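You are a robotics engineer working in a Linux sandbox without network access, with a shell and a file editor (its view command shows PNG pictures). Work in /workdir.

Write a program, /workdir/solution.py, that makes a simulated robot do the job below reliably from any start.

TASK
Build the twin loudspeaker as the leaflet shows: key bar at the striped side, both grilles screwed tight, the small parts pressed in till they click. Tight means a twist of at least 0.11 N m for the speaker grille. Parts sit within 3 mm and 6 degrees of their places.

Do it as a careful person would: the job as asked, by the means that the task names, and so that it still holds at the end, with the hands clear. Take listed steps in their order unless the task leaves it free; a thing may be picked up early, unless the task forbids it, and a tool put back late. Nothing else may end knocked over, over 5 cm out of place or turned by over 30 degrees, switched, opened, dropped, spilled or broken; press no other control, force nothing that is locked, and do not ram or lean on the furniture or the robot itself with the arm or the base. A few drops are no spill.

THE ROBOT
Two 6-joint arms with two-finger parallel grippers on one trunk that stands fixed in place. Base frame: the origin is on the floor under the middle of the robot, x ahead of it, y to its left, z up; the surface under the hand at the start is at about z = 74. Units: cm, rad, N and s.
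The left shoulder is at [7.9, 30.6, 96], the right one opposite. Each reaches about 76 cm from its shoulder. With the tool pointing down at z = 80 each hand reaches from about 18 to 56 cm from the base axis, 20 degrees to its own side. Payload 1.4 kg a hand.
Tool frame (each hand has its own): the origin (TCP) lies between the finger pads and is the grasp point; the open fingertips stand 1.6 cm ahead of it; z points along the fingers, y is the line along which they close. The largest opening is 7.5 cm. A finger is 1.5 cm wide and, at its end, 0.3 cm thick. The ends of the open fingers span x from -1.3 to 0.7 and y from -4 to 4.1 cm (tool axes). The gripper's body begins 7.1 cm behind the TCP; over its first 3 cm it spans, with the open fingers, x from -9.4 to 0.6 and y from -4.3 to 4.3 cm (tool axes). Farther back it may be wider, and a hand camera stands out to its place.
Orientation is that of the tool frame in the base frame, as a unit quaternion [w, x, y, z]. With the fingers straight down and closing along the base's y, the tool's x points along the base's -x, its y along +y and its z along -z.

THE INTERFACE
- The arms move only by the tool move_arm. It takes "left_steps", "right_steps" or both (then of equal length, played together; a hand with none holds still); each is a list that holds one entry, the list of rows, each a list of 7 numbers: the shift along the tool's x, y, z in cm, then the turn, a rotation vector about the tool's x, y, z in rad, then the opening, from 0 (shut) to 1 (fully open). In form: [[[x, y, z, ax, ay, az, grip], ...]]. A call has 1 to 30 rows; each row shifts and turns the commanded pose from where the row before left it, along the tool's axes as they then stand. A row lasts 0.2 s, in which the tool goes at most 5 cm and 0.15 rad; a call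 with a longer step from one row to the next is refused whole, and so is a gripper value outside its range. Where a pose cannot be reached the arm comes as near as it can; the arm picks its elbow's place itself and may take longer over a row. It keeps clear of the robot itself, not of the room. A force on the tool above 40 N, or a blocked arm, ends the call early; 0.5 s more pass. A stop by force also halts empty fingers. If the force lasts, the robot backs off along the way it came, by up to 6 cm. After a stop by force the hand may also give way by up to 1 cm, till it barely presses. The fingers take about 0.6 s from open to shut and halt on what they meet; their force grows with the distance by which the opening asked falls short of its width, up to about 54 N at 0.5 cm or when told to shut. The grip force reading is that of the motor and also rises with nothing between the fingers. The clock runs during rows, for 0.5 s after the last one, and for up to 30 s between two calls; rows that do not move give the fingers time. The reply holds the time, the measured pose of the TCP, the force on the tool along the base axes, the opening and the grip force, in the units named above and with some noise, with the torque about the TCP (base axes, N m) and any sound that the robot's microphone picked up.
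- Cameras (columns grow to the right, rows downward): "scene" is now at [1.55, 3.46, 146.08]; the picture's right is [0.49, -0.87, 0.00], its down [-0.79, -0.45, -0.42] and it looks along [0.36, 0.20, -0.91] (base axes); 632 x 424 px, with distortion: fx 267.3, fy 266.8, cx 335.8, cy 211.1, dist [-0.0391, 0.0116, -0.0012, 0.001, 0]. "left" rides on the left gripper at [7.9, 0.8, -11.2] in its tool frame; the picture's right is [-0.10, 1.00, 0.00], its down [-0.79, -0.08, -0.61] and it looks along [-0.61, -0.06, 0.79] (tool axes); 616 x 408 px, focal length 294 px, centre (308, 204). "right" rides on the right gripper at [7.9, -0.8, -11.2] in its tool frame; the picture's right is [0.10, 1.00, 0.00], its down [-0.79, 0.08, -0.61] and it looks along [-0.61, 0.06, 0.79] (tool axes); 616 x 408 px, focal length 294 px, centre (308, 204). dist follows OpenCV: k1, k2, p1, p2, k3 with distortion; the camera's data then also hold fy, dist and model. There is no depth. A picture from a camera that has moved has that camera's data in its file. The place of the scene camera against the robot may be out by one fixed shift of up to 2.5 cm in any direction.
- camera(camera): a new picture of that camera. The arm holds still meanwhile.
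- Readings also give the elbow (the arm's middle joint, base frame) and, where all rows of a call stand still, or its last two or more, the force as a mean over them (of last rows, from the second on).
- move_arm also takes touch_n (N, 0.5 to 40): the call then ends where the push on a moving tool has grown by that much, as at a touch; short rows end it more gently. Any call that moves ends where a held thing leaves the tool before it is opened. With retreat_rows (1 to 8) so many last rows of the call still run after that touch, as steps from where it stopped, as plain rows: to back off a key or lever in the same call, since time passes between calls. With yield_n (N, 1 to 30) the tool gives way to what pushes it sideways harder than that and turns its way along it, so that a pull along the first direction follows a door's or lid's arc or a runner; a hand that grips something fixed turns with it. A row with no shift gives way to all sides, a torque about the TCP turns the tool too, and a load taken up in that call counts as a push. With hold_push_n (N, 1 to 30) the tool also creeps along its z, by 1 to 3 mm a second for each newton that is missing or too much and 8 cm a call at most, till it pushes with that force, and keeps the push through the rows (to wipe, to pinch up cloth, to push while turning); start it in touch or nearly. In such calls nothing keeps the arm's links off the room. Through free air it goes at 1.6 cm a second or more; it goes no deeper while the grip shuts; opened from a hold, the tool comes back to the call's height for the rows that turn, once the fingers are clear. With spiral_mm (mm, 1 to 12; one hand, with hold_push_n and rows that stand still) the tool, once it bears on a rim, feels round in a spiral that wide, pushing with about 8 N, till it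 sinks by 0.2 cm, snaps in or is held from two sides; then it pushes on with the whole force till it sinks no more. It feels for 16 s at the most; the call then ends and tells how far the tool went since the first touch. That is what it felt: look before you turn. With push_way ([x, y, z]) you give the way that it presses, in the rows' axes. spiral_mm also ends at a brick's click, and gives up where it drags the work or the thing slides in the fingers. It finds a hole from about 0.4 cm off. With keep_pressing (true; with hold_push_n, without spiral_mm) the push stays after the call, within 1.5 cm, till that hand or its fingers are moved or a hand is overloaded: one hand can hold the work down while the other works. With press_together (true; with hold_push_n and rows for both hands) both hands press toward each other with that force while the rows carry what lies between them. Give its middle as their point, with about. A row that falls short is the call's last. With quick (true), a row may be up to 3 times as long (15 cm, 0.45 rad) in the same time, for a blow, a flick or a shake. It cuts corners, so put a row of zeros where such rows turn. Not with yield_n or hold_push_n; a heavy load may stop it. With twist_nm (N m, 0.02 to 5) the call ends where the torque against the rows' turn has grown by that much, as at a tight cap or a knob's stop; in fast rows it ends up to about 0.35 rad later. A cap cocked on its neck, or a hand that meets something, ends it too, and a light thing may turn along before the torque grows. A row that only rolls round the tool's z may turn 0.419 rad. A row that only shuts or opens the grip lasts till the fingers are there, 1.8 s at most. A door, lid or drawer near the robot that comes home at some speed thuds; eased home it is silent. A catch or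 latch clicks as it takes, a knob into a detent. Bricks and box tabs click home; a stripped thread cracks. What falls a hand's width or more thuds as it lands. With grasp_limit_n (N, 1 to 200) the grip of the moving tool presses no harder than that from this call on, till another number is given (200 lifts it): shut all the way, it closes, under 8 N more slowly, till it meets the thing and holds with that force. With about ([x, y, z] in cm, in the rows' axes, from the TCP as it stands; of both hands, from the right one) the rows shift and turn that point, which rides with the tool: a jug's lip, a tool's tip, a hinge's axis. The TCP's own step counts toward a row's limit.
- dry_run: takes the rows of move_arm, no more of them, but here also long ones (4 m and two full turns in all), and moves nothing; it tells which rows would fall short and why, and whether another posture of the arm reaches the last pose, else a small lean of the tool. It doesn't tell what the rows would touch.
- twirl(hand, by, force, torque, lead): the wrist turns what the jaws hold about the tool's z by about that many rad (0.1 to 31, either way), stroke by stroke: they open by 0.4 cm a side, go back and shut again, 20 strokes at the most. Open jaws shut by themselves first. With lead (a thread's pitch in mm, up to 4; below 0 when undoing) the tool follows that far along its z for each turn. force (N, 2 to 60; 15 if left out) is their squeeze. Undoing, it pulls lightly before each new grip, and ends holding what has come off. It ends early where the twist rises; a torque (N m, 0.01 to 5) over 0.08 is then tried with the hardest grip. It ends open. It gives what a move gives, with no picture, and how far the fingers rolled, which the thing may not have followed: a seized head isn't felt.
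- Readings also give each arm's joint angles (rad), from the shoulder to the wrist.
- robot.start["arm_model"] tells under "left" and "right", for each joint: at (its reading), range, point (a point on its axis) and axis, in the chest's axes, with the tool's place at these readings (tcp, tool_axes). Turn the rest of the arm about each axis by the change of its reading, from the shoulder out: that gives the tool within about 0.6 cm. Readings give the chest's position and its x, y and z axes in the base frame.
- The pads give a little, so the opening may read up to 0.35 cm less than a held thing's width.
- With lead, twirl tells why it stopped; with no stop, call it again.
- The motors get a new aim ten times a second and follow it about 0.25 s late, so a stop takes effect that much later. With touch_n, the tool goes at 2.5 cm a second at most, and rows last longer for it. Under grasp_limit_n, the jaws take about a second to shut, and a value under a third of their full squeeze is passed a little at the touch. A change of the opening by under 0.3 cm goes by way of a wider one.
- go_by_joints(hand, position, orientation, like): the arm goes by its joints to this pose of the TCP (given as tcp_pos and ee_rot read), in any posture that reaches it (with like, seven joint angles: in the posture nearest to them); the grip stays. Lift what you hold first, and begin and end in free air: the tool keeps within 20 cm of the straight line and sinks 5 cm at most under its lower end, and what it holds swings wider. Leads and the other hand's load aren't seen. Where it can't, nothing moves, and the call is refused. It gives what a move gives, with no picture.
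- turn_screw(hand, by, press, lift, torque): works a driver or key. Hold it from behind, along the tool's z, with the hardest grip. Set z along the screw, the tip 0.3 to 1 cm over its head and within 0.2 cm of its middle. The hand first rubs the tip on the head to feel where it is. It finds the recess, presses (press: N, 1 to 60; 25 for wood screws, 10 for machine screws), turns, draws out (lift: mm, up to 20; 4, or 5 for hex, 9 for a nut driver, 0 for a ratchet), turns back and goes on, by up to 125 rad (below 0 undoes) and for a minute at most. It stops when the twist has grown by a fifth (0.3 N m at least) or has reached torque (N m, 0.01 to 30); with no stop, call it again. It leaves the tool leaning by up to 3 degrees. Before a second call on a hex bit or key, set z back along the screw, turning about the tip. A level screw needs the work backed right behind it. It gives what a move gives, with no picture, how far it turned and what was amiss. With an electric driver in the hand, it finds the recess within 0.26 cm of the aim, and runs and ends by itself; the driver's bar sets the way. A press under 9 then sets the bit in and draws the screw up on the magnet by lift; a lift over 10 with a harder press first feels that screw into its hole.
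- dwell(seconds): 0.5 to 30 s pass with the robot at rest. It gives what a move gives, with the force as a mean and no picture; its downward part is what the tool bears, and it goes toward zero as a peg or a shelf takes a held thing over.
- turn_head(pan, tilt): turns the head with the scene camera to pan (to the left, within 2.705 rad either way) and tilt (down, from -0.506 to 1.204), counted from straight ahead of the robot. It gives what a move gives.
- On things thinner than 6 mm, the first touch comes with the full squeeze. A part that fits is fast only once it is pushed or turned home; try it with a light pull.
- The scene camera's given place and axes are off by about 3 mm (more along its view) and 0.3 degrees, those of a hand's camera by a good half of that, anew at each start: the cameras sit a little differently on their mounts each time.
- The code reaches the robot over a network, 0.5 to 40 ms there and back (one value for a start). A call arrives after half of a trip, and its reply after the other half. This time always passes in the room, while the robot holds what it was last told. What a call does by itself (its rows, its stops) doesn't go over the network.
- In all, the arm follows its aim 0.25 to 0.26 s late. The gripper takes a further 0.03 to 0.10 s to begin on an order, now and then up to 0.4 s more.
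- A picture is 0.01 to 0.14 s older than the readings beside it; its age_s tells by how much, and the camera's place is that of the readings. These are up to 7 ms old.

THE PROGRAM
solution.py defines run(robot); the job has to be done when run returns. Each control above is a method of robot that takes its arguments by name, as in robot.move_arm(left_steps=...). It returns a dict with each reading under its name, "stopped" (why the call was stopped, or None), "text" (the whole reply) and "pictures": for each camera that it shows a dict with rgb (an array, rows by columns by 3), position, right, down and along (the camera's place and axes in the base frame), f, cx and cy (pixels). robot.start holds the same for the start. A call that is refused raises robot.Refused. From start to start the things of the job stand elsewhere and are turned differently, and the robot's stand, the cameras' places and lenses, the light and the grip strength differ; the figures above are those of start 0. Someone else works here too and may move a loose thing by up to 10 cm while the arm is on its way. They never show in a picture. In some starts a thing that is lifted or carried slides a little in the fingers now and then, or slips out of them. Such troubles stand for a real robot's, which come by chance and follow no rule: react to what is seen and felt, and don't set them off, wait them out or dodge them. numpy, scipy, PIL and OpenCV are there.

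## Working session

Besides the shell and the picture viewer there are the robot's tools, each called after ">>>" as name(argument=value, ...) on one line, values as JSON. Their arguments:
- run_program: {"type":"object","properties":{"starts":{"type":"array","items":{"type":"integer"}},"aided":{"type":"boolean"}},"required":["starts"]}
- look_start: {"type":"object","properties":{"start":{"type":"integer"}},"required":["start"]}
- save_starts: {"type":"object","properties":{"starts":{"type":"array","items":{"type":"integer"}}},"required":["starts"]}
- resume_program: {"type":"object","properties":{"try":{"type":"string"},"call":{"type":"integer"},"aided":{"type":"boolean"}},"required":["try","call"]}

Start 0 reads:
clock: 0.0
left_tcp_pos: [27.66, 38.38, 96.61]
left_ee_rot: [-0.001, -0.003, 1.0, 0.003]
left_force: [-0.5, 0.0, -1.2]
left_ft_torque: [-0.03, -0.02, 0.03]
left_gripper_width: 7.5
left_gripper_force: 0.1
left_joint angles: [-0.307, 0.009, 0.0, 1.873, 1.26, 1.578, -0.3]
left_elbow: [8.19, 30.72, 122.31]
right_tcp_pos: [27.07, 3.28, 96.72]
right_ee_rot: [-0.001, -0.003, 1.0, 0.006]
right_force: [0.2, 0.3, 0.1]
right_ft_torque: [0.04, 0.01, 0.01]
right_gripper_width: 7.5
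right_gripper_force: 0.1
right_joint angles: [0.915, 0.586, 0.0, 1.114, 1.433, 1.562, 0.909]
right_elbow: [16.14, -17.02, 117.96]
chest position: [0.0, -0.01, 96.01]
chest axes: [[1.0, 0.0, 0.0], [0.0, 1.0, 0.0], [0.0, 0.0, 1.0]]
head pan, tilt: [0.511, 1.141]
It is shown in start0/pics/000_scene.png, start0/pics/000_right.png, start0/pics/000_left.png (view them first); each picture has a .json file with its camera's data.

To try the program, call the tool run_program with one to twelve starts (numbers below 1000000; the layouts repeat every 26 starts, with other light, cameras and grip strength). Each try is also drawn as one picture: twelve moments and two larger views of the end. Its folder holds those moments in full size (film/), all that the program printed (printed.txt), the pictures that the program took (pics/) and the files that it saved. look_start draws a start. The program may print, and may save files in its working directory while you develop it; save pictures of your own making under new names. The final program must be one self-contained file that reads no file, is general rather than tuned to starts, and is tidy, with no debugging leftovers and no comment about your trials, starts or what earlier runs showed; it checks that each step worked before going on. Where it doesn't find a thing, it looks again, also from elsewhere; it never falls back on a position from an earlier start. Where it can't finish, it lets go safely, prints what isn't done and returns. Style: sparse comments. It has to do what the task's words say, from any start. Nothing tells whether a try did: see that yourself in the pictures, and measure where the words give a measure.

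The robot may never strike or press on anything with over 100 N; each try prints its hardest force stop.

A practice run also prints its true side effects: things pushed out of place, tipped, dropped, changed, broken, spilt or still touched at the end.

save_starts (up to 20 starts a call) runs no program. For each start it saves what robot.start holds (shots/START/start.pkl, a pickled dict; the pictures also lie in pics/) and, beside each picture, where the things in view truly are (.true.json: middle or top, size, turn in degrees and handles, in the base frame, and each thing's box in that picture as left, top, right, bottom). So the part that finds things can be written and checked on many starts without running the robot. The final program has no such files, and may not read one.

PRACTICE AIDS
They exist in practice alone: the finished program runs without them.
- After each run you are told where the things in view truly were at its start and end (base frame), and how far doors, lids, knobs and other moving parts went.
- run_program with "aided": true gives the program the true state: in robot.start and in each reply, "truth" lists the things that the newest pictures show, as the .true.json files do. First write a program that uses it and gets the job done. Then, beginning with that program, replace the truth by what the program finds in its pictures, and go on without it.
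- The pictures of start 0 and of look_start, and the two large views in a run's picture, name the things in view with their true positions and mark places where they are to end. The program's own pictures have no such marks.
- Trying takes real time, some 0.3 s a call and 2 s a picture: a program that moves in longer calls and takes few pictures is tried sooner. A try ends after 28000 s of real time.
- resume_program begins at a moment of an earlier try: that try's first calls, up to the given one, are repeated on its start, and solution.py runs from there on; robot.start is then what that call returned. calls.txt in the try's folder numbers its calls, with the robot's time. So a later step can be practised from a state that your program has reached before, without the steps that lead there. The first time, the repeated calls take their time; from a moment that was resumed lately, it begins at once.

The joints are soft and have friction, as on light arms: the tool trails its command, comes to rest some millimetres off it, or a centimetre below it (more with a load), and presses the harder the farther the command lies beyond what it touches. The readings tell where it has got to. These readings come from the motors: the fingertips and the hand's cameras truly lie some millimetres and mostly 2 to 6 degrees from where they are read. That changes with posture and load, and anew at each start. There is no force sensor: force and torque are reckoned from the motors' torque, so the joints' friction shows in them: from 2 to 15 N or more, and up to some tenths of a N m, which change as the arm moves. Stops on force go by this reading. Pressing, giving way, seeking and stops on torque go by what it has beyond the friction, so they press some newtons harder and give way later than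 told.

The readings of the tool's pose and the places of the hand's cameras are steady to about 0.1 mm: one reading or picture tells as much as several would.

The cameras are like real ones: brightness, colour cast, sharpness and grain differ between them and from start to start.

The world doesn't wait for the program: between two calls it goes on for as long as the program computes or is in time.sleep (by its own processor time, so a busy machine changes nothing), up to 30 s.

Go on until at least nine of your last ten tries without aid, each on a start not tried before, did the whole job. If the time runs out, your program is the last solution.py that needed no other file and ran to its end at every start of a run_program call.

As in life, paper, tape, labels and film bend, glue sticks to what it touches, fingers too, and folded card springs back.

```bash
cd /workdir; ls -laR . | head -50; cat start0/pics/*.json; nproc; free -g; python3 -V
```

```text
.:
total 16
drwxr-xr-x  4 agent agent 4096 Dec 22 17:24 .
drwxr-xr-x 22 root  root  4096 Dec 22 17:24 ..
drwxr-xr-x  2 agent agent 4096 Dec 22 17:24 pics
drwxr-xr-x  3 agent agent 4096 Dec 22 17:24 start0

./pics:
total 8
drwxr-xr-x 2 agent agent 4096 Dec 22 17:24 .
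drwxr-xr-x 4 agent agent 4096 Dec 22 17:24 ..

./start0:
total 12
drwxr-xr-x 3 agent agent 4096 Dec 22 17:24 .
drwxr-xr-x 4 agent agent 4096 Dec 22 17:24 ..
drwxr-xr-x 2 agent agent 4096 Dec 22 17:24 pics

./start0/pics:
total 968
drwxr-xr-x 2 agent agent   4096 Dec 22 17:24 .
drwxr-xr-x 3 agent agent   4096 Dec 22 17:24 ..
-rw-r--r-- 1 agent agent    194 Jan  1  1970 000_left.json
-rw-r--r-- 1 agent agent 311995 Jan  1  1970 000_left.png
-rw-r--r-- 1 agent agent    192 Jan  1  1970 000_right.json
-rw-r--r-- 1 agent agent 305879 Jan  1  1970 000_right.png
-rw-r--r-- 1 agent agent    271 Jan  1  1970 000_scene.json
-rw-r--r-- 1 agent agent 347359 Jan  1  1970 000_scene.png
{"position": [19.9, 39.03, 107.82], "right": [0.0914, 0.9958, 0.007], "down": [0.7886, -0.0767, 0.6101], "along": [0.6081, -0.0503, -0.7923], "f": 293.7, "cx": 308.0, "cy": 204.0, "age_s": 0.13}{"position": [19.2, 2.24, 108.0], "right": [-0.1018, 0.9948, 0.0119], "down": [0.7875, 0.0732, 0.612], "along": [0.6079, 0.0715, -0.7908], "f": 293.7, "cx": 308.0, "cy": 204.0, "age_s": 0.124}{"position": [1.55, 3.46, 146.08], "right": [0.4898, -0.8718, 0.0], "down": [-0.7928, -0.4454, -0.416], "along": [0.3626, 0.2037, -0.9094], "f": 267.3, "cx": 335.8, "cy": 211.1, "fy": 266.8, "dist": [-0.0391, 0.0116, -0.0012, 0.001, 0], "model": "radial", "age_s": 0.126}2
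               total        used        free      shared  buff/cache   available
Mem:               3           0           3           0           0           3
Swap:              0           0           0
Python 3.13.15
```

View /workdir/start0/pics/000_scene.png

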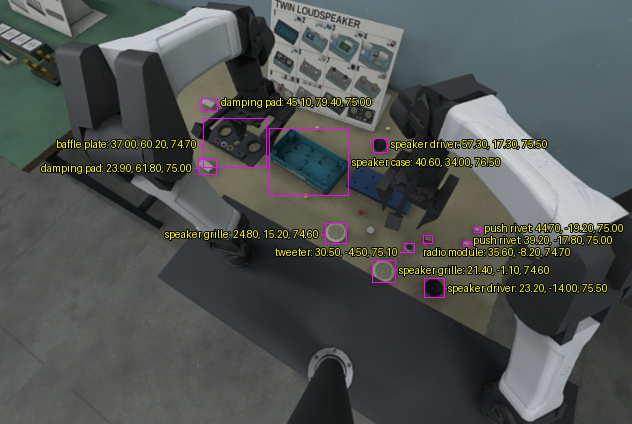

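View /workdir/start0/pics/000_right.png

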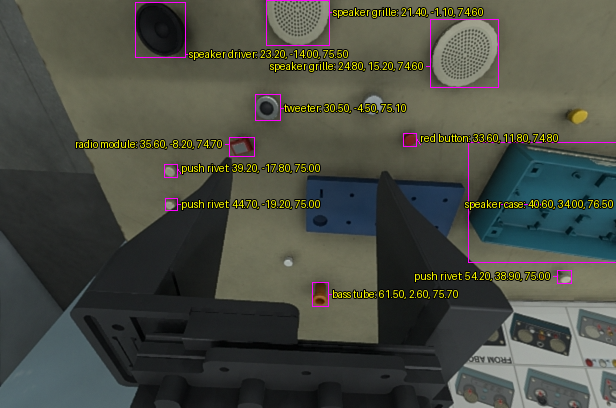

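View /workdir/start0/pics/000_left.png

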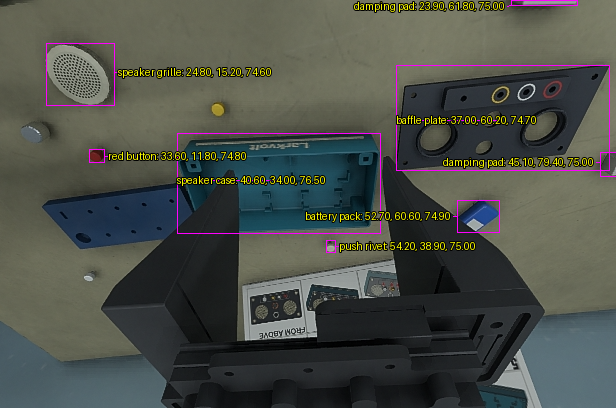

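>>> save_starts(starts=[0,1,2,3,4,5,6,7,8,9,10,11,12,13,14,15,16,17,18,19])

```text
shots/0: start.pkl, pics/000_scene.true.json, pics/000_right.true.json, pics/000_left.true.json
shots/1: start.pkl, pics/000_scene.true.json, pics/000_right.true.json, pics/000_left.true.json
shots/2: start.pkl, pics/000_scene.true.json, pics/000_right.true.json, pics/000_left.true.json
shots/3: start.pkl, pics/000_scene.true.json, pics/000_right.true.json, pics/000_left.true.json
shots/4: start.pkl, pics/000_scene.true.json, pics/000_right.true.json, pics/000_left.true.json
shots/5: start.pkl, pics/000_scene.true.json, pics/000_right.true.json, pics/000_left.true.json
shots/6: start.pkl, pics/000_scene.true.json, pics/000_right.true.json, pics/000_left.true.json
shots/7: start.pkl, pics/000_scene.true.json, pics/000_right.true.json, pics/000_left.true.json
shots/8: start.pkl, pics/000_scene.true.json, pics/000_right.true.json, pics/000_left.true.json
shots/9: start.pkl, pics/000_scene.true.json, pics/000_right.true.json, pics/000_left.true.json
shots/10: start.pkl, pics/000_scene.true.json, pics/000_right.true.json, pics/000_left.true.json
shots/11: start.pkl, pics/000_scene.true.json, pics/000_right.true.json, pics/000_left.true.json
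shots/12: start.pkl, pics/000_scene.true.json, pics/000_right.true.json, pics/000_left.true.json
shots/13: start.pkl, pics/000_scene.true.json, pics/000_right.true.json, pics/000_left.true.json
shots/14: start.pkl, pics/000_scene.true.json, pics/000_right.true.json, pics/000_left.true.json
shots/15: start.pkl, pics/000_scene.true.json, pics/000_right.true.json, pics/000_left.true.json
shots/16: start.pkl, pics/000_scene.true.json, pics/000_right.true.json, pics/000_left.true.json
shots/17: start.pkl, pics/000_scene.true.json, pics/000_right.true.json, pics/000_left.true.json
shots/18: start.pkl, pics/000_scene.true.json, pics/000_right.true.json, pics/000_left.true.json
shots/19: start.pkl, pics/000_scene.true.json, pics/000_right.true.json, pics/000_left.true.json
```

>>> look_start(start=1)

```text
clock: 0.0
left_tcp_pos: [29.04, 41.82, 96.58]
left_ee_rot: [-0.002, -0.002, 1.0, 0.004]
left_force: [-0.8, 0.2, -0.8]
left_ft_torque: [0.04, 0.01, 0.0]
left_gripper_width: 7.52
left_gripper_force: 0.1
left_joint angles: [-0.403, 0.103, 0.0, 1.773, 1.265, 1.578, -0.4]
left_elbow: [10.4, 31.69, 122.33]
right_tcp_pos: [37.17, -21.03, 96.74]
right_ee_rot: [0.0, 0.0, 1.0, 0.003]
right_force: [-0.8, -0.2, 1.0]
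right_ft_torque: [-0.02, -0.01, 0.04]
right_gripper_width: 7.51
right_gripper_force: 0.0
right_joint angles: [0.243, 0.365, 0.0, 1.442, 1.332, 1.564, 0.244]
right_elbow: [17.05, -27.37, 120.93]
chest position: [-0.0, -0.0, 95.99]
chest axes: [[1.0, 0.0, 0.0], [0.0, 1.0, 0.0], [0.0, 0.0, 1.0]]
head pan, tilt: [-0.091, 1.011]
pictures: runs/002_start1/pics/000_scene.png, runs/002_start1/pics/000_right.png, runs/002_start1/pics/000_left.png
```

```bash
cd /workdir; cat shots/0/pics/000_scene.true.json; echo; python3 -c "
import pickle
s=pickle.load(open('shots/0/start.pkl','rb'))
for k,v in s.items():
    if k=='pictures':
        for c,p in v.items(): print(c,{a:(b if a!='rgb' else b.shape) for a,b in p.items()})
    else: print(k,':',v)
"; pip list 2>/dev/null; which gcc g++ cc
```

```text
{"time_s": 0.0, "things": [{"name": "speaker case", "centre": [40.6, 34.0, 76.5], "size": [22.6, 11.6, 5.0], "yaw": -96.0, "tilt": 0, "foot_top_z": [74.0, 79.0], "box": [269, 128, 348, 195]}, {"name": "battery pack", "centre": [52.7, 60.6, 74.9], "size": [7.0, 3.7, 1.8], "yaw": -41.0, "tilt": 0, "foot_top_z": [74.0, 75.8]}, {"name": "damping pad", "centre": [45.1, 79.4, 75.0], "size": [5.0, 2.4, 2.0], "yaw": 91.0, "tilt": 0, "foot_top_z": [74.0, 76.0], "box": [201, 98, 217, 111]}, {"name": "damping pad", "centre": [23.9, 61.8, 75.0], "size": [5.0, 2.4, 2.0], "yaw": 82.0, "tilt": 0, "foot_top_z": [74.0, 76.0], "box": [198, 159, 216, 174]}, {"name": "baffle plate", "centre": [37.0, 60.2, 74.7], "size": [21.9, 10.9, 1.4], "yaw": -93.0, "tilt": 0, "foot_top_z": [74.0, 75.4], "box": [203, 118, 266, 167]}, {"name": "speaker driver", "centre": [23.2, -14.0, 75.5], "size": [4.4, 4.4, 3.0], "yaw": 56.0, "tilt": 0, "foot_top_z": [74.0, 77.0], "box": [424, 278, 444, 297]}, {"name": "speaker driver",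 "centre": [57.3, 17.3, 75.5], "size": [4.4, 4.4, 3.0], "yaw": 113.0, "tilt": 0, "foot_top_z": [74.0, 77.0], "box": [373, 138, 387, 152]}, {"name": "radio module", "centre": [35.6, -8.2, 74.7], "size": [1.8, 2.6, 1.4], "yaw": -161.0, "tilt": 0, "foot_top_z": [74.0, 75.4], "box": [423, 235, 432, 243]}, {"name": "push rivet", "centre": [39.2, -17.8, 75.0], "size": [1.4, 1.4, 2.0], "yaw": -170.0, "tilt": 0, "foot_top_z": [74.0, 75.9], "box": [463, 241, 469, 246]}, {"name": "push rivet", "centre": [44.7, -19.2, 75.0], "size": [1.4, 1.4, 2.0], "yaw": -59.0, "tilt": 0, "foot_top_z": [74.0, 75.9], "box": [474, 227, 480, 232]}, {"name": "push rivet", "centre": [54.2, 38.9, 75.0], "size": [1.4, 1.4, 2.0], "yaw": -178.0, "tilt": 0, "foot_top_z": [74.0, 75.9]}, {"name": "speaker grille", "centre": [24.8, 15.2, 74.6], "size": [5.9, 5.9, 1.2], "yaw": 76.0, "tilt": 0, "foot_top_z": [74.0, 75.1], "box": [325, 223, 346, 243]}, {"name": "speaker grille", "centre": [21.4, -1.1, 74.6], "size": [5.9, 5.9, 1.2], "yaw": 123.0, "tilt": 0, "foot_top_z": [74.0, 75.1], "box": [372, 260, 395, 282]}, {"name": "tweeter", "centre": [30.5, -4.5, 75.1], "size": [2.7, 2.7, 2.2], "yaw": -110.0, "tilt": 0, "foot_top_z": [74.0, 76.2], "box": [404, 243, 414, 252]}, {"name": "bass tube", "centre": [61.5, 2.6, 75.7], "size": [2.7, 2.7, 3.4], "yaw": 39.0, "tilt": 0, "foot_top_z": [74.0, 77.4]}, {"name": "red button", "centre": [33.6, 11.8, 74.8], "size": [1.4, 1.4, 1.6], "yaw": -48.0, "tilt": 0, "foot_top_z": [74.0, 75.5]}]}
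stopped : None
text : clock: 0.0
left_tcp_pos: [27.66, 38.38, 96.61]
left_ee_rot: [-0.001, -0.003, 1.0, 0.003]
left_force: [-0.5, 0.0, -1.2]
left_ft_torque: [-0.03, -0.02, 0.03]
left_gripper_width: 7.5
left_gripper_force: 0.1
left_joint angles: [-0.307, 0.009, 0.0, 1.873, 1.26, 1.578, -0.3]
left_elbow: [8.19, 30.72, 122.31]
right_tcp_pos: [27.07, 3.28, 96.72]
right_ee_rot: [-0.001, -0.003, 1.0, 0.006]
right_force: [0.2, 0.3, 0.1]
right_ft_torque: [0.04, 0.01, 0.01]
right_gripper_width: 7.5
right_gripper_force: 0.1
right_joint angles: [0.915, 0.586, 0.0, 1.114, 1.433, 1.562, 0.909]
right_elbow: [16.14, -17.02, 117.96]
chest position: [0.0, -0.01, 96.01]
chest axes: [[1.0, 0.0, 0.0], [0.0, 1.0, 0.0], [0.0, 0.0, 1.0]]
head pan, tilt: [0.511, 1.141]
clock : 0.0
left_tcp_pos : [27.66, 38.38, 96.61]
left_ee_rot : [-0.001, -0.003, 1.0, 0.003]
left_force : [-0.5, 0.0, -1.2]
left_ft_torque : [-0.03, -0.02, 0.03]
left_gripper_width : 7.5
left_gripper_force : 0.1
left_joint angles : [-0.307, 0.009, 0.0, 1.873, 1.26, 1.578, -0.3]
left_elbow : [8.19, 30.72, 122.31]
right_tcp_pos : [27.07, 3.28, 96.72]
right_ee_rot : [-0.001, -0.003, 1.0, 0.006]
right_force : [0.2, 0.3, 0.1]
right_ft_torque : [0.04, 0.01, 0.01]
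right_gripper_width : 7.5
right_gripper_force : 0.1
right_joint angles : [0.915, 0.586, 0.0, 1.114, 1.433, 1.562, 0.909]
right_elbow : [16.14, -17.02, 117.96]
chest position : [0.0, -0.01, 96.01]
chest axes : [[1.0, 0.0, 0.0], [0.0, 1.0, 0.0], [0.0, 0.0, 1.0]]
head pan, tilt : [0.511, 1.141]
scene {'position': array([  1.55,   3.46, 146.08]), 'right': array([ 0.4898, -0.8718,  0.    ]), 'down': array([-0.7928, -0.4454, -0.416 ]), 'along': array([ 0.3626,  0.2037, -0.9094]), 'f': 267.3, 'cx': 335.8, 'cy': 211.1, 'fy': 266.8, 'dist': array([-0.0391,  0.0116, -0.0012,  0.001 ,  0.    ]), 'model': 'radial', 'age_s': 0.126, 'rgb': (424, 632, 3)}
right {'position': array([ 19.2 ,   2.24, 108.  ]), 'right': array([-0.1018,  0.9948,  0.0119]), 'down': array([0.7875, 0.0732, 0.612 ]), 'along': array([ 0.6079,  0.0715, -0.7908]), 'f': 293.7, 'cx': 308.0, 'cy': 204.0, 'age_s': 0.124, 'rgb': (408, 616, 3)}
left {'position': array([ 19.9 ,  39.03, 107.82]), 'right': array([0.0914, 0.9958, 0.007 ]), 'down': array([ 0.7886, -0.0767,  0.6101]), 'along': array([ 0.6081, -0.0503, -0.7923]), 'f': 293.7, 'cx': 308.0, 'cy': 204.0, 'age_s': 0.13, 'rgb': (408, 616, 3)}
arm_model : {'left': {'at': [-0.307, 0.00838, 0.0, 1.87326, 1.25995, 1.5783, -0.30055], 'range': [[-2.58309, 3.01942], [-1.53589, 2.05949], [0.0, 0.0], [0.03491, 3.05433], [-1.53589, 1.53589], [0.03491, 3.10669], [-2.05949, 2.05949]], 'point': [[6.0, 30.0, -4.09], [7.91, 30.6, 0.0], [7.91, 30.6, 0.0], [8.12, 30.67, 26.4], [32.1, 38.27, 24.62], [35.87, 39.47, 17.22], [32.09, 38.3, 13.69]], 'axis': [[0.0, 0.0, -1.0], [-0.3022, 0.9532, 0.0], [0.0, 0.0, 0.0], [-0.3022, 0.9532, 0.0], [-0.3022, 0.9532, 0.0], [0.9532, 0.3022, 0.0001], [0.0021, -0.0072, 1.0]], 'slides': [False, False, False, False, False, False, False], 'tcp': [27.67, 38.37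, 0.6], 'tool_axes': [[-1.0, -0.0065, 0.0021], [-0.0065, 1.0, 0.0072], [-0.0021, 0.0072, -1.0]]}, 'right': {'at': [0.91438, 0.58695, 0.0, 1.11387, 1.43222, 1.56224, 0.90949], 'range': [[-2.58309, 3.01942], [-1.53589, 2.05949], [0.0, 0.0], [0.03491, 3.05433], [-1.53589, 1.53589], [0.03491, 3.10669], [-2.05949, 2.05949]], 'point': [[6.0, -30.0, -4.09], [7.22, -28.41, 0.0], [7.22, -28.41, 0.0], [16.14, -16.83, 21.98], [31.44, 3.03, 24.76], [33.89, 6.21, 17.39], [31.48, 3.12, 13.83]], 'axis': [[0.0, 0.0, 1.0], [-0.7922, 0.6103, 0.0], [0.0, 0.0, 0.0], [-0.7922, 0.6103, 0.0], [-0.7922, 0.6103, 0.0], [-0.6102, -0.7922, -0.0086], [-0.0015, 0.012, -0.9999]], 'slides': [False, False, False, False, False, False, False], 'tcp': [27.06, 3.26, 0.73], 'tool_axes': [[-1.0, -0.0049, 0.0014], [-0.0049, 0.9999, 0.012], [-0.0015, 0.012, -0.9999]]}}which: no gcc in (/usr/local/sbin:/usr/local/bin:/usr/sbin:/usr/bin:/sbin:/bin)
which: no g++ in (/usr/local/sbin:/usr/local/bin:/usr/sbin:/usr/bin:/sbin:/bin)
which: no cc in (/usr/local/sbin:/usr/local/bin:/usr/sbin:/usr/bin:/sbin:/bin)
```

View /workdir/runs/002_start1/pics/000_scene.png

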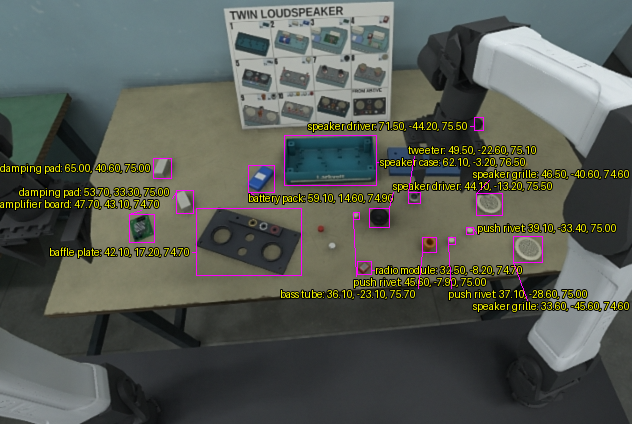

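>>> save_starts(starts=[20,21,22,23,24,25])

```text
shots/20: start.pkl, pics/000_scene.true.json, pics/000_right.true.json, pics/000_left.true.json
shots/21: start.pkl, pics/000_scene.true.json, pics/000_right.true.json, pics/000_left.true.json
shots/22: start.pkl, pics/000_scene.true.json, pics/000_right.true.json, pics/000_left.true.json
shots/23: start.pkl, pics/000_scene.true.json, pics/000_right.true.json, pics/000_left.true.json
shots/24: start.pkl, pics/000_scene.true.json, pics/000_right.true.json, pics/000_left.true.json
shots/25: start.pkl, pics/000_scene.true.json, pics/000_right.true.json, pics/000_left.true.json
```

```bash
cd /workdir; mkdir -p v; cat > mont.py <<'E'
import pickle,numpy as np,cv2,sys
def mont(ims,cols,out,scale=1):
    ims=[cv2.resize(i,None,fx=scale,fy=scale,interpolation=cv2.INTER_CUBIC) if scale!=1 else i for i in ims]
    h=max(i.shape[0] for i in ims);w=max(i.shape[1] for i in ims)
    rows=(len(ims)+cols-1)//cols
    M=np.zeros((rows*h,cols*w,3),np.uint8)
    for k,i in enumerate(ims):
        M[(k//cols)*h:(k//cols)*h+i.shape[0],(k%cols)*w:(k%cols)*w+i.shape[1]]=i
    cv2.imwrite(out,M[...,::-1])
if __name__=='__main__':
    for g in range(3):
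        ims=[]
        for s in range(g*9,min(26,g*9+9)):
            try: d=pickle.load(open(f'shots/{s}/start.pkl','rb'))
            except: continue
            im=d['pictures']['scene']['rgb'].copy()
            cv2.putText(im,str(s),(5,25),0,1,(255,255,0),2)
            ims.append(im)
        mont(ims,3,f'v/scenes{g}.png')
E
python3 mont.py; python3 -c "
import cv2,numpy,scipy,PIL;print(cv2.__version__,numpy.__version__,scipy.__version__,PIL.__version__)
import importlib
for m in ['torch','sklearn','skimage','matplotlib','numba','mujoco']:
    try: importlib.import_module(m);print(m,'ok')
    except Exception as e: print(m,'no')
"
```

```text
4.12.0 2.3.5 1.16.1 12.3.0
torch no
sklearn no
skimage no
matplotlib no
numba no
mujoco ok
```

View /workdir/v/scenes0.png

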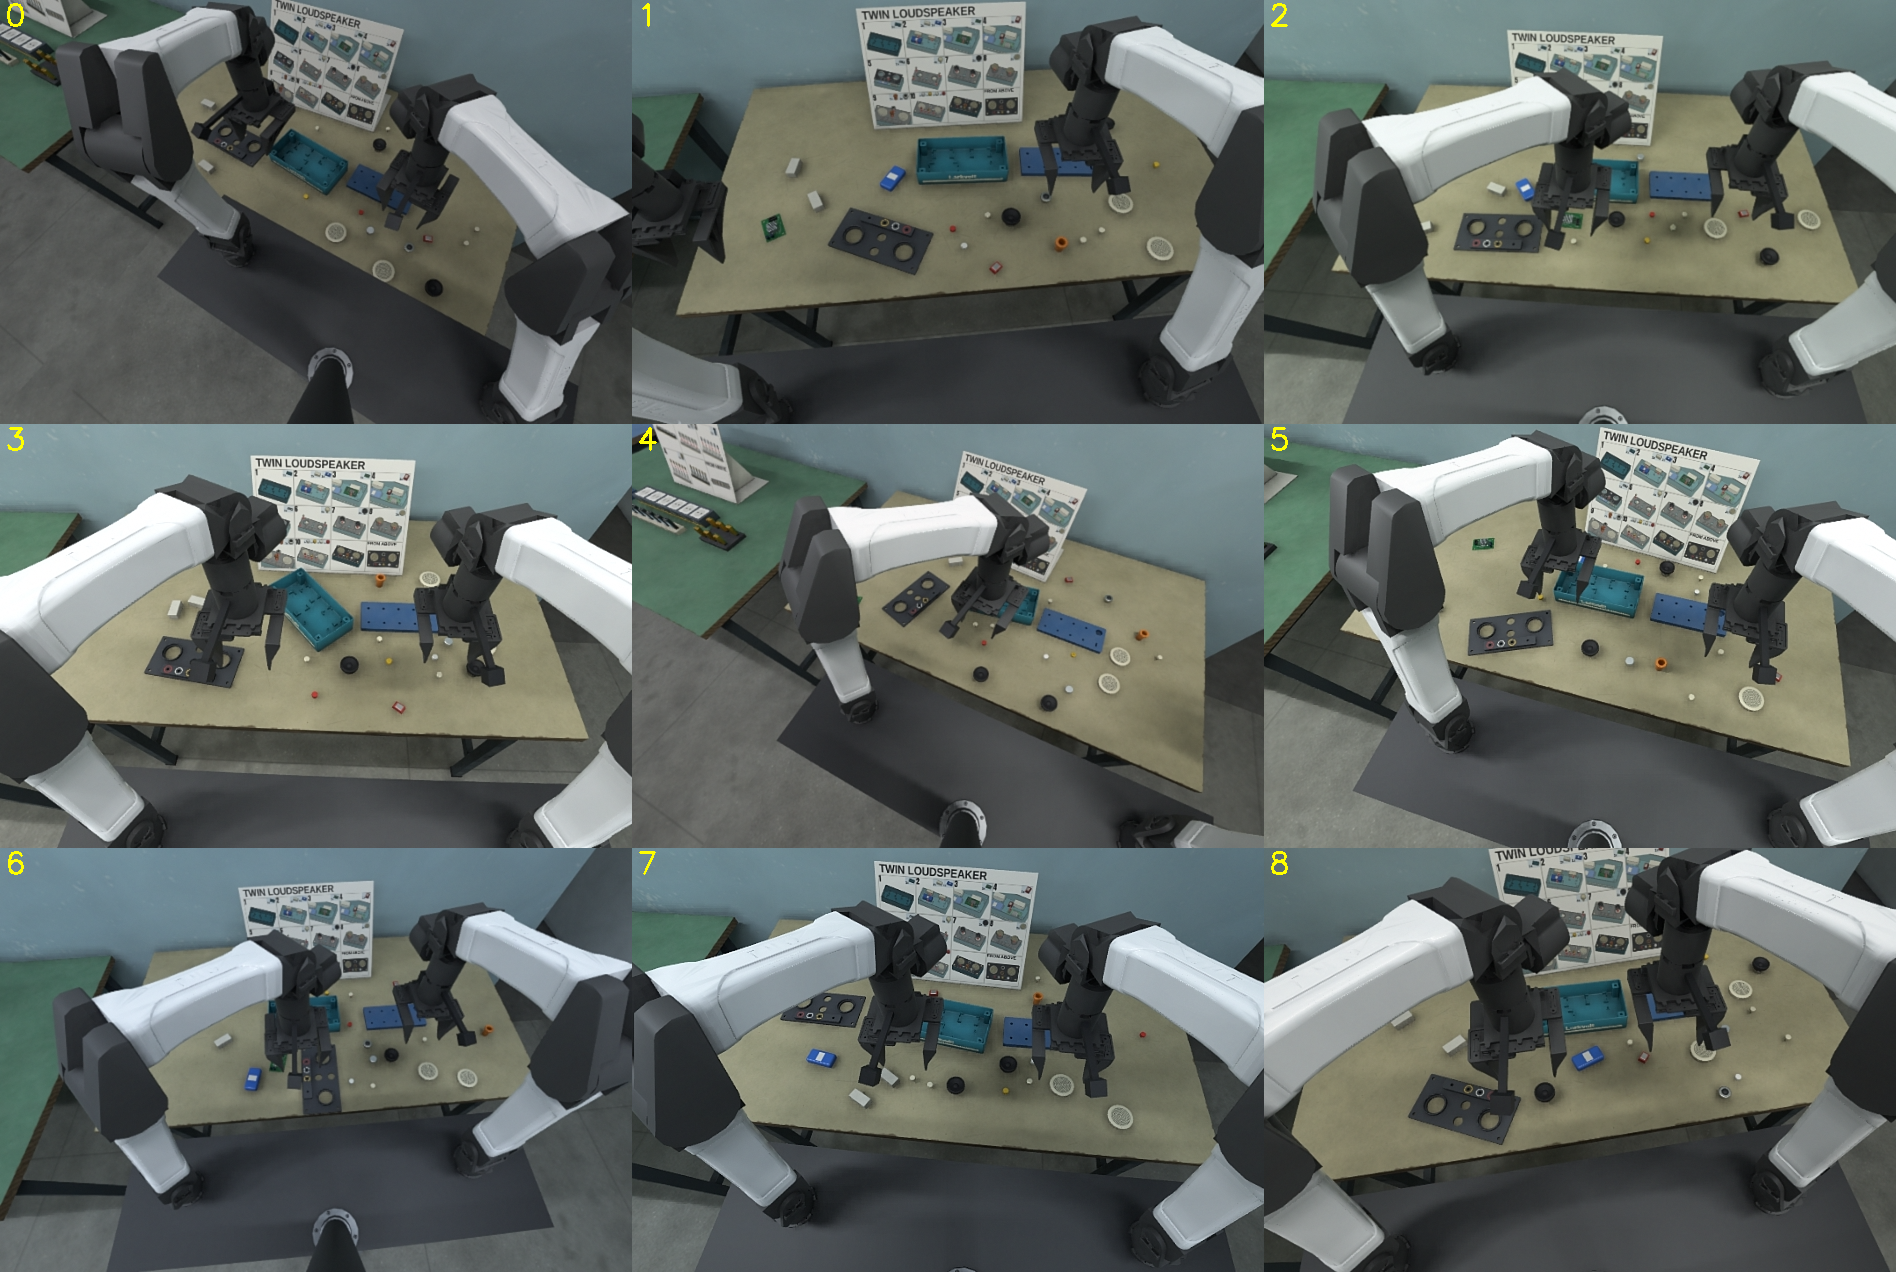

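View /workdir/v/scenes1.png

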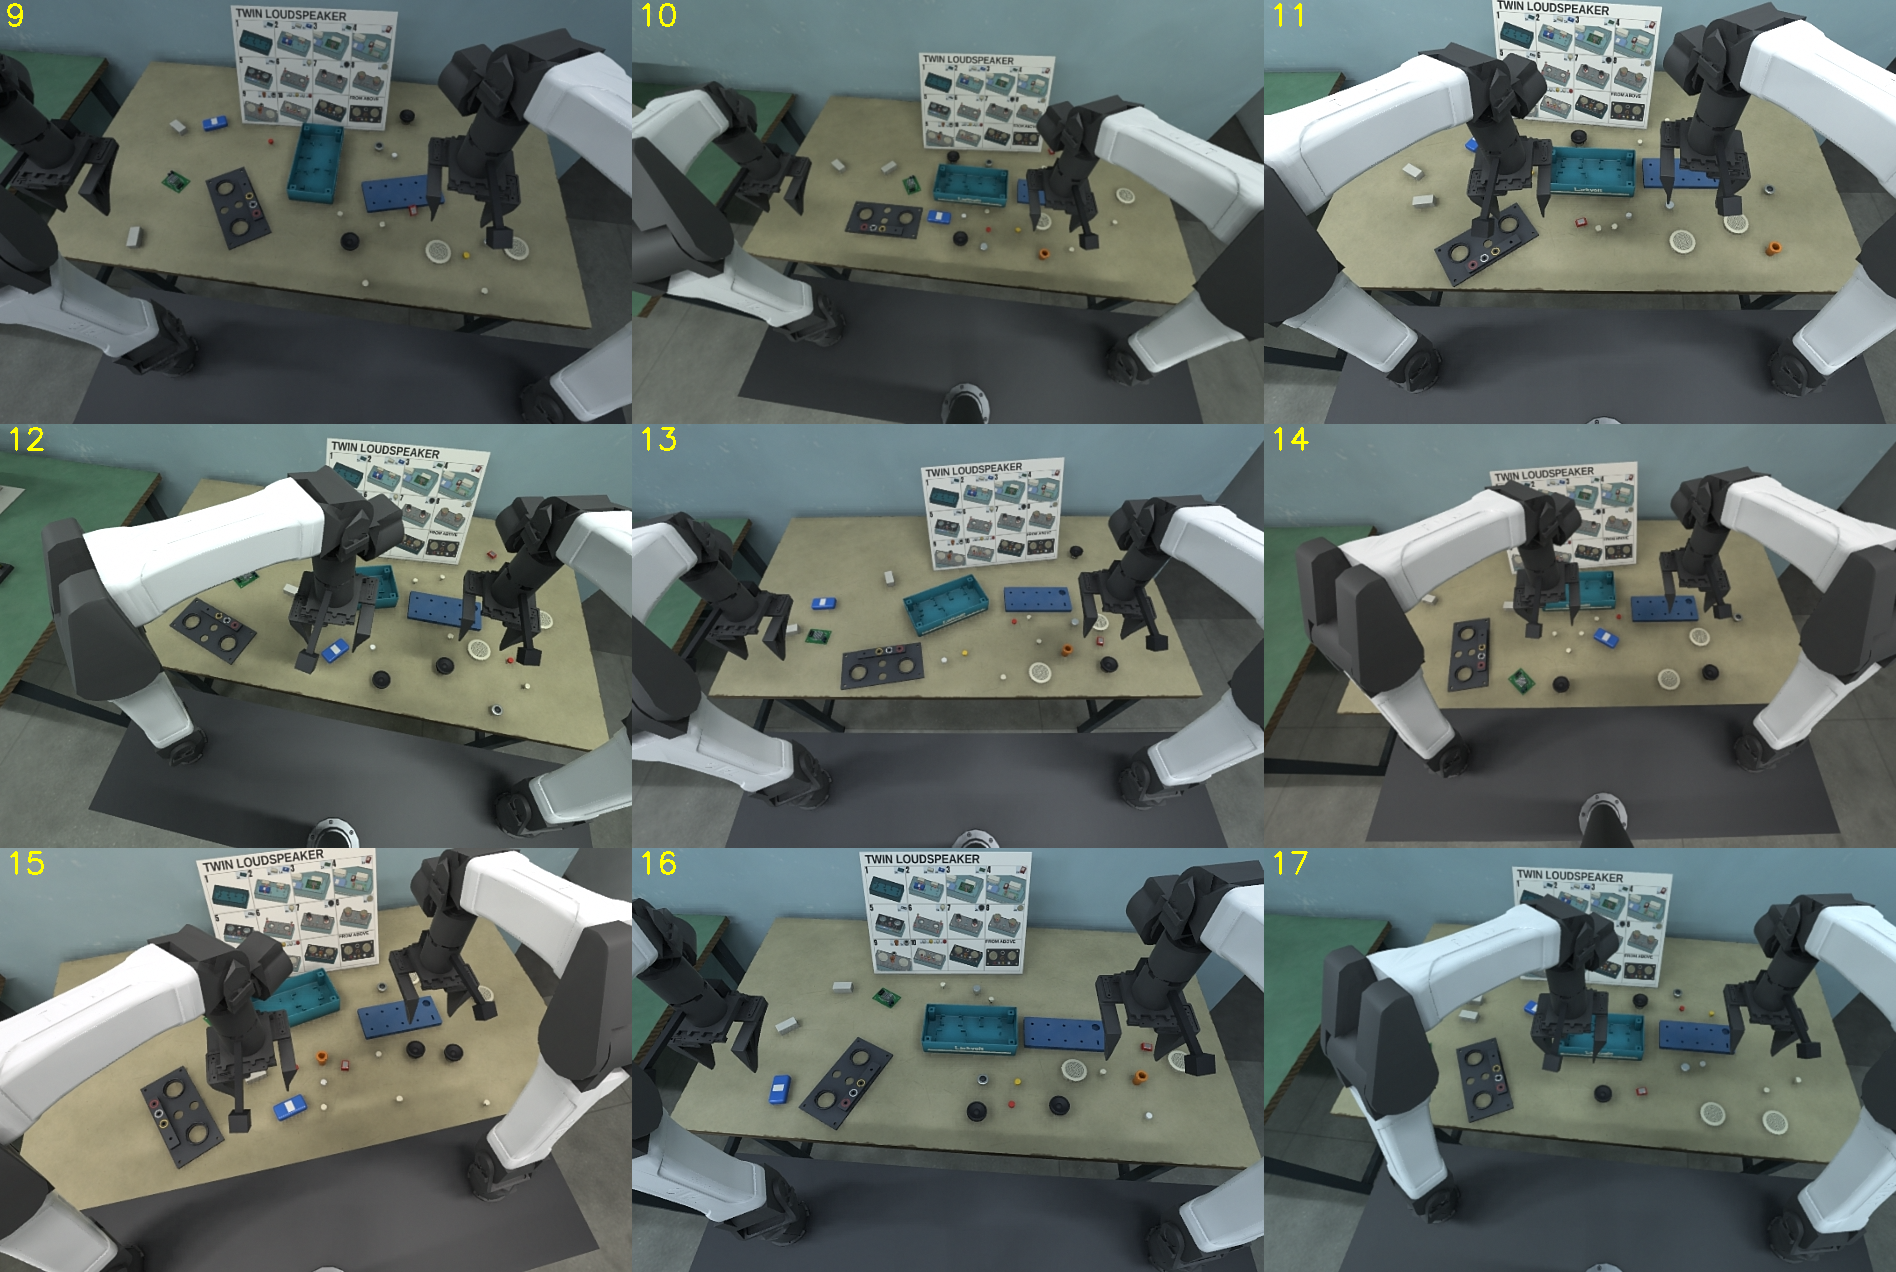

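```bash
cd /workdir; python3 -c "
import json,glob
for s in range(26):
    T={}
    for f in glob.glob(f'shots/{s}/pics/*.true.json'):
        for t in json.load(open(f))['things']:
            T[(t['name'],tuple(t['centre']))]=t
    c=[t for t in T.values() if t['name']=='speaker case']
    b=[t for t in T.values() if t['name']=='baffle plate']
    xs=[t['centre'][0] for t in T.values()];ys=[t['centre'][1] for t in T.values()]
    print(s,len(T),[(t['centre'],t['yaw']) for t in c],[(t['centre'],t['yaw']) for t in b],min(xs),max(xs),min(ys),max(ys))
A={}
for f in glob.glob(f'shots/*/pics/*.true.json'):
    for t in json.load(open(f))['things']:
        A.setdefault(t['name'],set()).add((tuple(t['size']),t['tilt'],tuple(k for k in t if k not in ('name','centre','size','yaw','tilt','foot_top_z','box'))))
for k,v in A.items(): print(k,v)
"
```

```text
0 16 [([40.6, 34.0, 76.5], -96.0)] [([37.0, 60.2, 74.7], -93.0)] 21.4 61.5 -19.2 79.4
1 16 [([62.1, -3.2, 76.5], -93.0)] [([42.1, 17.2, 74.7], 66.0)] 32.5 71.5 -45.6 43.1
2 16 [([53.0, 5.0, 76.5], -90.0)] [([36.3, 29.5, 74.7], -88.0)] 32.8 61.1 -52.5 50.0
3 16 [([59.7, 8.7, 76.5], -139.0)] [([43.9, 35.7, 74.7], -97.0)] 33.6 72.8 -36.0 44.7
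4 16 [([54.5, 14.0, 76.5], 98.0)] [([45.3, 40.7, 74.7], -17.0)] 28.0 73.7 -36.1 60.5
5 16 [([53.0, 15.0, 76.5], -90.0)] [([34.7, 34.3, 74.7], -67.0)] 29.0 66.7 -33.4 55.6
6 16 [([55.4, 5.0, 76.5], 91.0)] [([34.1, 1.2, 74.7], 180.0)] 29.5 68.0 -46.0 31.6
7 16 [([53.8, 10.2, 76.5], -98.0)] [([57.5, 46.3, 74.7], -92.0)] 31.0 65.2 -33.0 46.3
8 16 [([54.8, -4.7, 76.5], -92.0)] [([34.3, 22.8, 74.7], 65.0)] 28.0 61.4 -54.3 38.3
9 16 [([57.0, 14.8, 76.5], 0.0)] [([42.3, 33.2, 74.7], 33.0)] 26.1 77.1 -35.5 57.4
10 16 [([53.0, 5.0, 76.5], -90.0)] [([38.8, 30.2, 74.7], -90.0)] 32.1 72.5 -44.7 51.3
11 16 [([52.9, 3.7, 76.5], -92.0)] [([34.1, 27.3, 74.7], -54.0)] 34.1 74.5 -41.3 50.0
12 16 [([54.7, 5.9, 76.5], 107.0)] [([35.7, 41.3, 74.7], 70.0)] 27.9 77.7 -47.0 41.3
13 16 [([55.6, 7.7, 76.5], -64.0)] [([36.8, 24.5, 74.7], 99.0)] 32.9 78.1 -37.0 53.1
14 16 [([54.7, 6.5, 76.5], -89.0)] [([35.1, 37.4, 74.7], 8.0)] 24.5 67.2 -41.9 54.3
15 16 [([58.3, -3.7, 76.5], 100.0)] [([35.0, 25.3, 74.7], -157.0)] 22.0 70.3 -53.9 31.5
16 16 [([52.4, 3.5, 76.5], -89.0)] [([37.6, 31.4, 74.7], -25.0)] 31.0 67.6 -47.6 50.4
17 16 [([50.6, 5.9, 76.5], -88.0)] [([36.5, 34.5, 74.7], 26.0)] 31.2 68.8 -44.7 44.1
18 16 [([54.7, 17.1, 76.5], -93.0)] [([36.3, 37.9, 74.7], -82.0)] 34.0 77.5 -36.0 40.6
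19 16 [([53.0, 10.0, 76.5], -90.0)] [([57.5, 54.7, 74.7], -179.0)] 31.2 73.8 -42.1 54.7
20 16 [([28.6, -26.1, 76.5], 75.0)] [([28.4, -1.5, 74.7], -34.0)] 21.6 57.2 -75.7 15.0
21 16 [([40.2, 29.1, 76.5], 6.0)] [([50.2, 50.2, 74.7], -22.0)] 28.0 67.7 -48.5 50.2
22 16 [([54.0, 10.0, 76.5], -104.0)] [([47.0, 35.5, 74.7], -89.0)] 35.8 74.7 -41.1 54.0
23 16 [([53.0, 10.0, 76.5], -90.0)] [([42.0, 35.8, 74.7], -89.0)] 29.6 65.4 -34.6 40.5
24 16 [([55.9, 17.5, 76.5], -101.0)] [([37.3, 35.8, 74.7], 97.0)] 34.5 67.6 -37.6 57.7
25 16 [([32.6, 26.8, 76.5], -180.0)] [([34.2, 62.1, 74.7], -61.0)] 26.8 65.6 -22.7 73.1
speaker case {((22.6, 11.6, 5.0), 0, ())}
battery pack {((7.0, 3.7, 1.8), 0, ())}
amplifier board {((6.6, 4.6, 1.4), 0, ())}
damping pad {((5.0, 2.4, 2.0), 0, ())}
baffle plate {((21.9, 10.9, 1.4), 0, ())}
speaker driver {((4.4, 4.4, 3.0), 0, ())}
radio module {((1.8, 2.6, 1.4), 38, ()), ((1.8, 2.6, 1.4), 0, ())}
push rivet {((1.4, 1.4, 2.0), 0, ())}
speaker grille {((5.9, 5.9, 1.2), 0, ())}
tweeter {((2.7, 2.7, 2.2), 3, ()), ((2.7, 2.7, 2.2), 0, ())}
bass tube {((2.7, 2.7, 3.4), 0, ())}
red button {((1.4, 1.4, 1.6), 0, ())}
white button {((1.4, 1.4, 1.6), 0, ())}
```

```bash
cd /workdir; mkdir -p dev; cat > dev/base0.py <<'E'
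import numpy as np, cv2, pickle, time
from scipy.spatial.transform import Rotation as Rot
np.set_printoptions(precision=2,suppress=True,linewidth=170)
def q2R(q): return Rot.from_quat([q[1],q[2],q[3],q[0]]).as_matrix()
def R2q(R):
    q=Rot.from_matrix(R).as_quat(); return [float(q[3]),float(q[0]),float(q[1]),float(q[2])]
DOWN=np.diag([-1.,1,-1])
def Rz(a): return Rot.from_rotvec([0,0,a]).as_matrix()
def Ry(a): return Rot.from_rotvec([0,a,0]).as_matrix()
def Rx(a): return Rot.from_rotvec([a,0,0]).as_matrix()
class Arm:
    def __init__(s,robot,side):
        s.r=robot;s.side=side;s.last=robot.start;s.g=1.0
        s.p,s.R=s.pose()
    def pose(s): return np.array(s.last[s.side+'_tcp_pos']),q2R(s.last[s.side+'_ee_rot'])
    def go(s,p,R=None,g=None,step=4.5,**kw):
        R=s.R if R is None else R; p=np.array(p,float)
        if g is not None: s.g=g
        rv=Rot.from_matrix(s.R.T@R).as_rotvec()
        n=int(max(1,np.ceil(np.linalg.norm(p-s.p)/step),np.ceil(np.linalg.norm(rv)/0.14)))
        rows=[];Rc=s.R
        for i in range(n):
            rows.append([*map(float,Rc.T@(p-s.p)/n),*map(float,rv/n),s.g]);Rc=Rc@Rot.from_rotvec(rv/n).as_matrix()
        for i in range(0,n,30):
            s.last=s.r.move_arm(**{s.side+'_steps':[rows[i:i+30]]},**kw)
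        s.p,s.R=p,R
        mp,mR=s.pose()
        print(s.side,'to',p,'err',mp-p,np.degrees(Rot.from_matrix(mR@R.T).as_rotvec()),s.last['stopped'],'F',s.last[s.side+'_force'],'q',s.last[s.side+'_joint angles'])
        return s.last
E
cat dev/base0.py > solution.py; cat >> solution.py <<'E'
def run(robot):
    L=Arm(robot,'left');R=Arm(robot,'right')
    t=time.time()
    r=L.go(L.p+[0,0,3]); print(r['text']); print(r.keys(), r['pictures'].keys(), time.time()-t)
    print(r.get('truth'))
    R.go([30,-40,100])
    out=[]
    for p in ([52,14,100],[60,14,100],[62,14,95],[62,4,95],[62,4,105],[62,14,105]):
        L.go(p,Rz(-0.2)@Ry(-0.55)@DOWN)
        t=time.time()
        r=robot.camera(camera='left'); print(time.time()-t); out.append(r)
    print(r['text'])
    pickle.dump(out,open('out.pkl','wb'))
E
python3 - <<'E'
import pickle,numpy as np
d=pickle.load(open('/workdir/shots/16/start.pkl','rb'))
c=d['pictures']['scene']
def ray(u,v): 
    return c['along']+c['right']*(u-c['cx'])/c['f']+c['down']*(v-c['cy'])/c['f']
for u,v in((242,126),(392,126)):
    r=ray(u,v);print(c['position']+r*(74-c['position'][2])/r[2])
for u,v in((228,5),(400,5)):
    r=ray(u,v)
    for x in (78,82,86):print(c['position']+r*(x-c['position'][0])/r[0])
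print(d['text'])
E
```

```text
[72.58641331 31.86039185 74.        ]
[ 75.41151627 -10.72099388  74.        ]
[ 78.          28.75424798 104.93137274]
[ 82.          30.26740964 102.68349029]
[ 86.          31.78057131 100.43560785]
[ 78.         -7.9461445 106.2662256]
[ 82.          -8.40056854 104.08990745]
[ 86.          -8.85499259 101.91358929]
clock: 0.0
left_tcp_pos: [28.45, 42.88, 96.5]
left_ee_rot: [-0.001, -0.002, 1.0, 0.006]
left_force: [0.8, -0.4, 0.2]
left_ft_torque: [0.03, 0.0, 0.01]
left_gripper_width: 7.51
left_gripper_force: 0.0
left_joint angles: [-0.442, 0.096, 0.0, 1.784, 1.257, 1.583, -0.438]
left_elbow: [9.86, 31.97, 122.49]
right_tcp_pos: [32.17, -22.78, 101.33]
right_ee_rot: [0.0, -0.001, 1.0, 0.004]
right_force: [-0.8, 0.1, 0.1]
right_ft_torque: [0.0, 0.01, -0.04]
right_gripper_width: 7.48
right_gripper_force: 0.1
right_joint angles: [0.229, 0.166, 0.0, 1.513, 1.461, 1.564, 0.229]
right_elbow: [12.36, -28.96, 122.12]
chest position: [-0.01, 0.03, 96.02]
chest axes: [[1.0, 0.0, 0.0], [0.0, 1.0, 0.0], [0.0, 0.0, 1.0]]
head pan, tilt: [0.066, 1.037]
```

```bash
cd /workdir; cat dev/base0.py > solution.py; cat >> solution.py <<'E'
def run(robot):
    L=Arm(robot,'left');R=Arm(robot,'right')
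    t=time.time()
    r=L.go(L.p+[0,0,3]); print(r['text']); print(r.keys(), r['pictures'].keys(), time.time()-t)
    print(r.get('truth'))
    R.go([30,-40,100])
    out=[]
    for p,a in (([55,12,105],.7),([70,24,106],.75),([70,12,106],.75),([70,0,106],.75),([69,0,98],.75),([69,12,98],.75),([68,24,98],.75),([67,24,91],.75),([67,12,91],.75),([67,0,91],.75)):
        L.go(p,Ry(-a)@DOWN)
        t=time.time()
        r=robot.camera(camera='left'); print(time.time()-t); out.append(r)
    print(r['text'])
    L.go([40,30,100],DOWN)
    pickle.dump(out,open('out.pkl','wb'))
E
```

```text
(no output)
```

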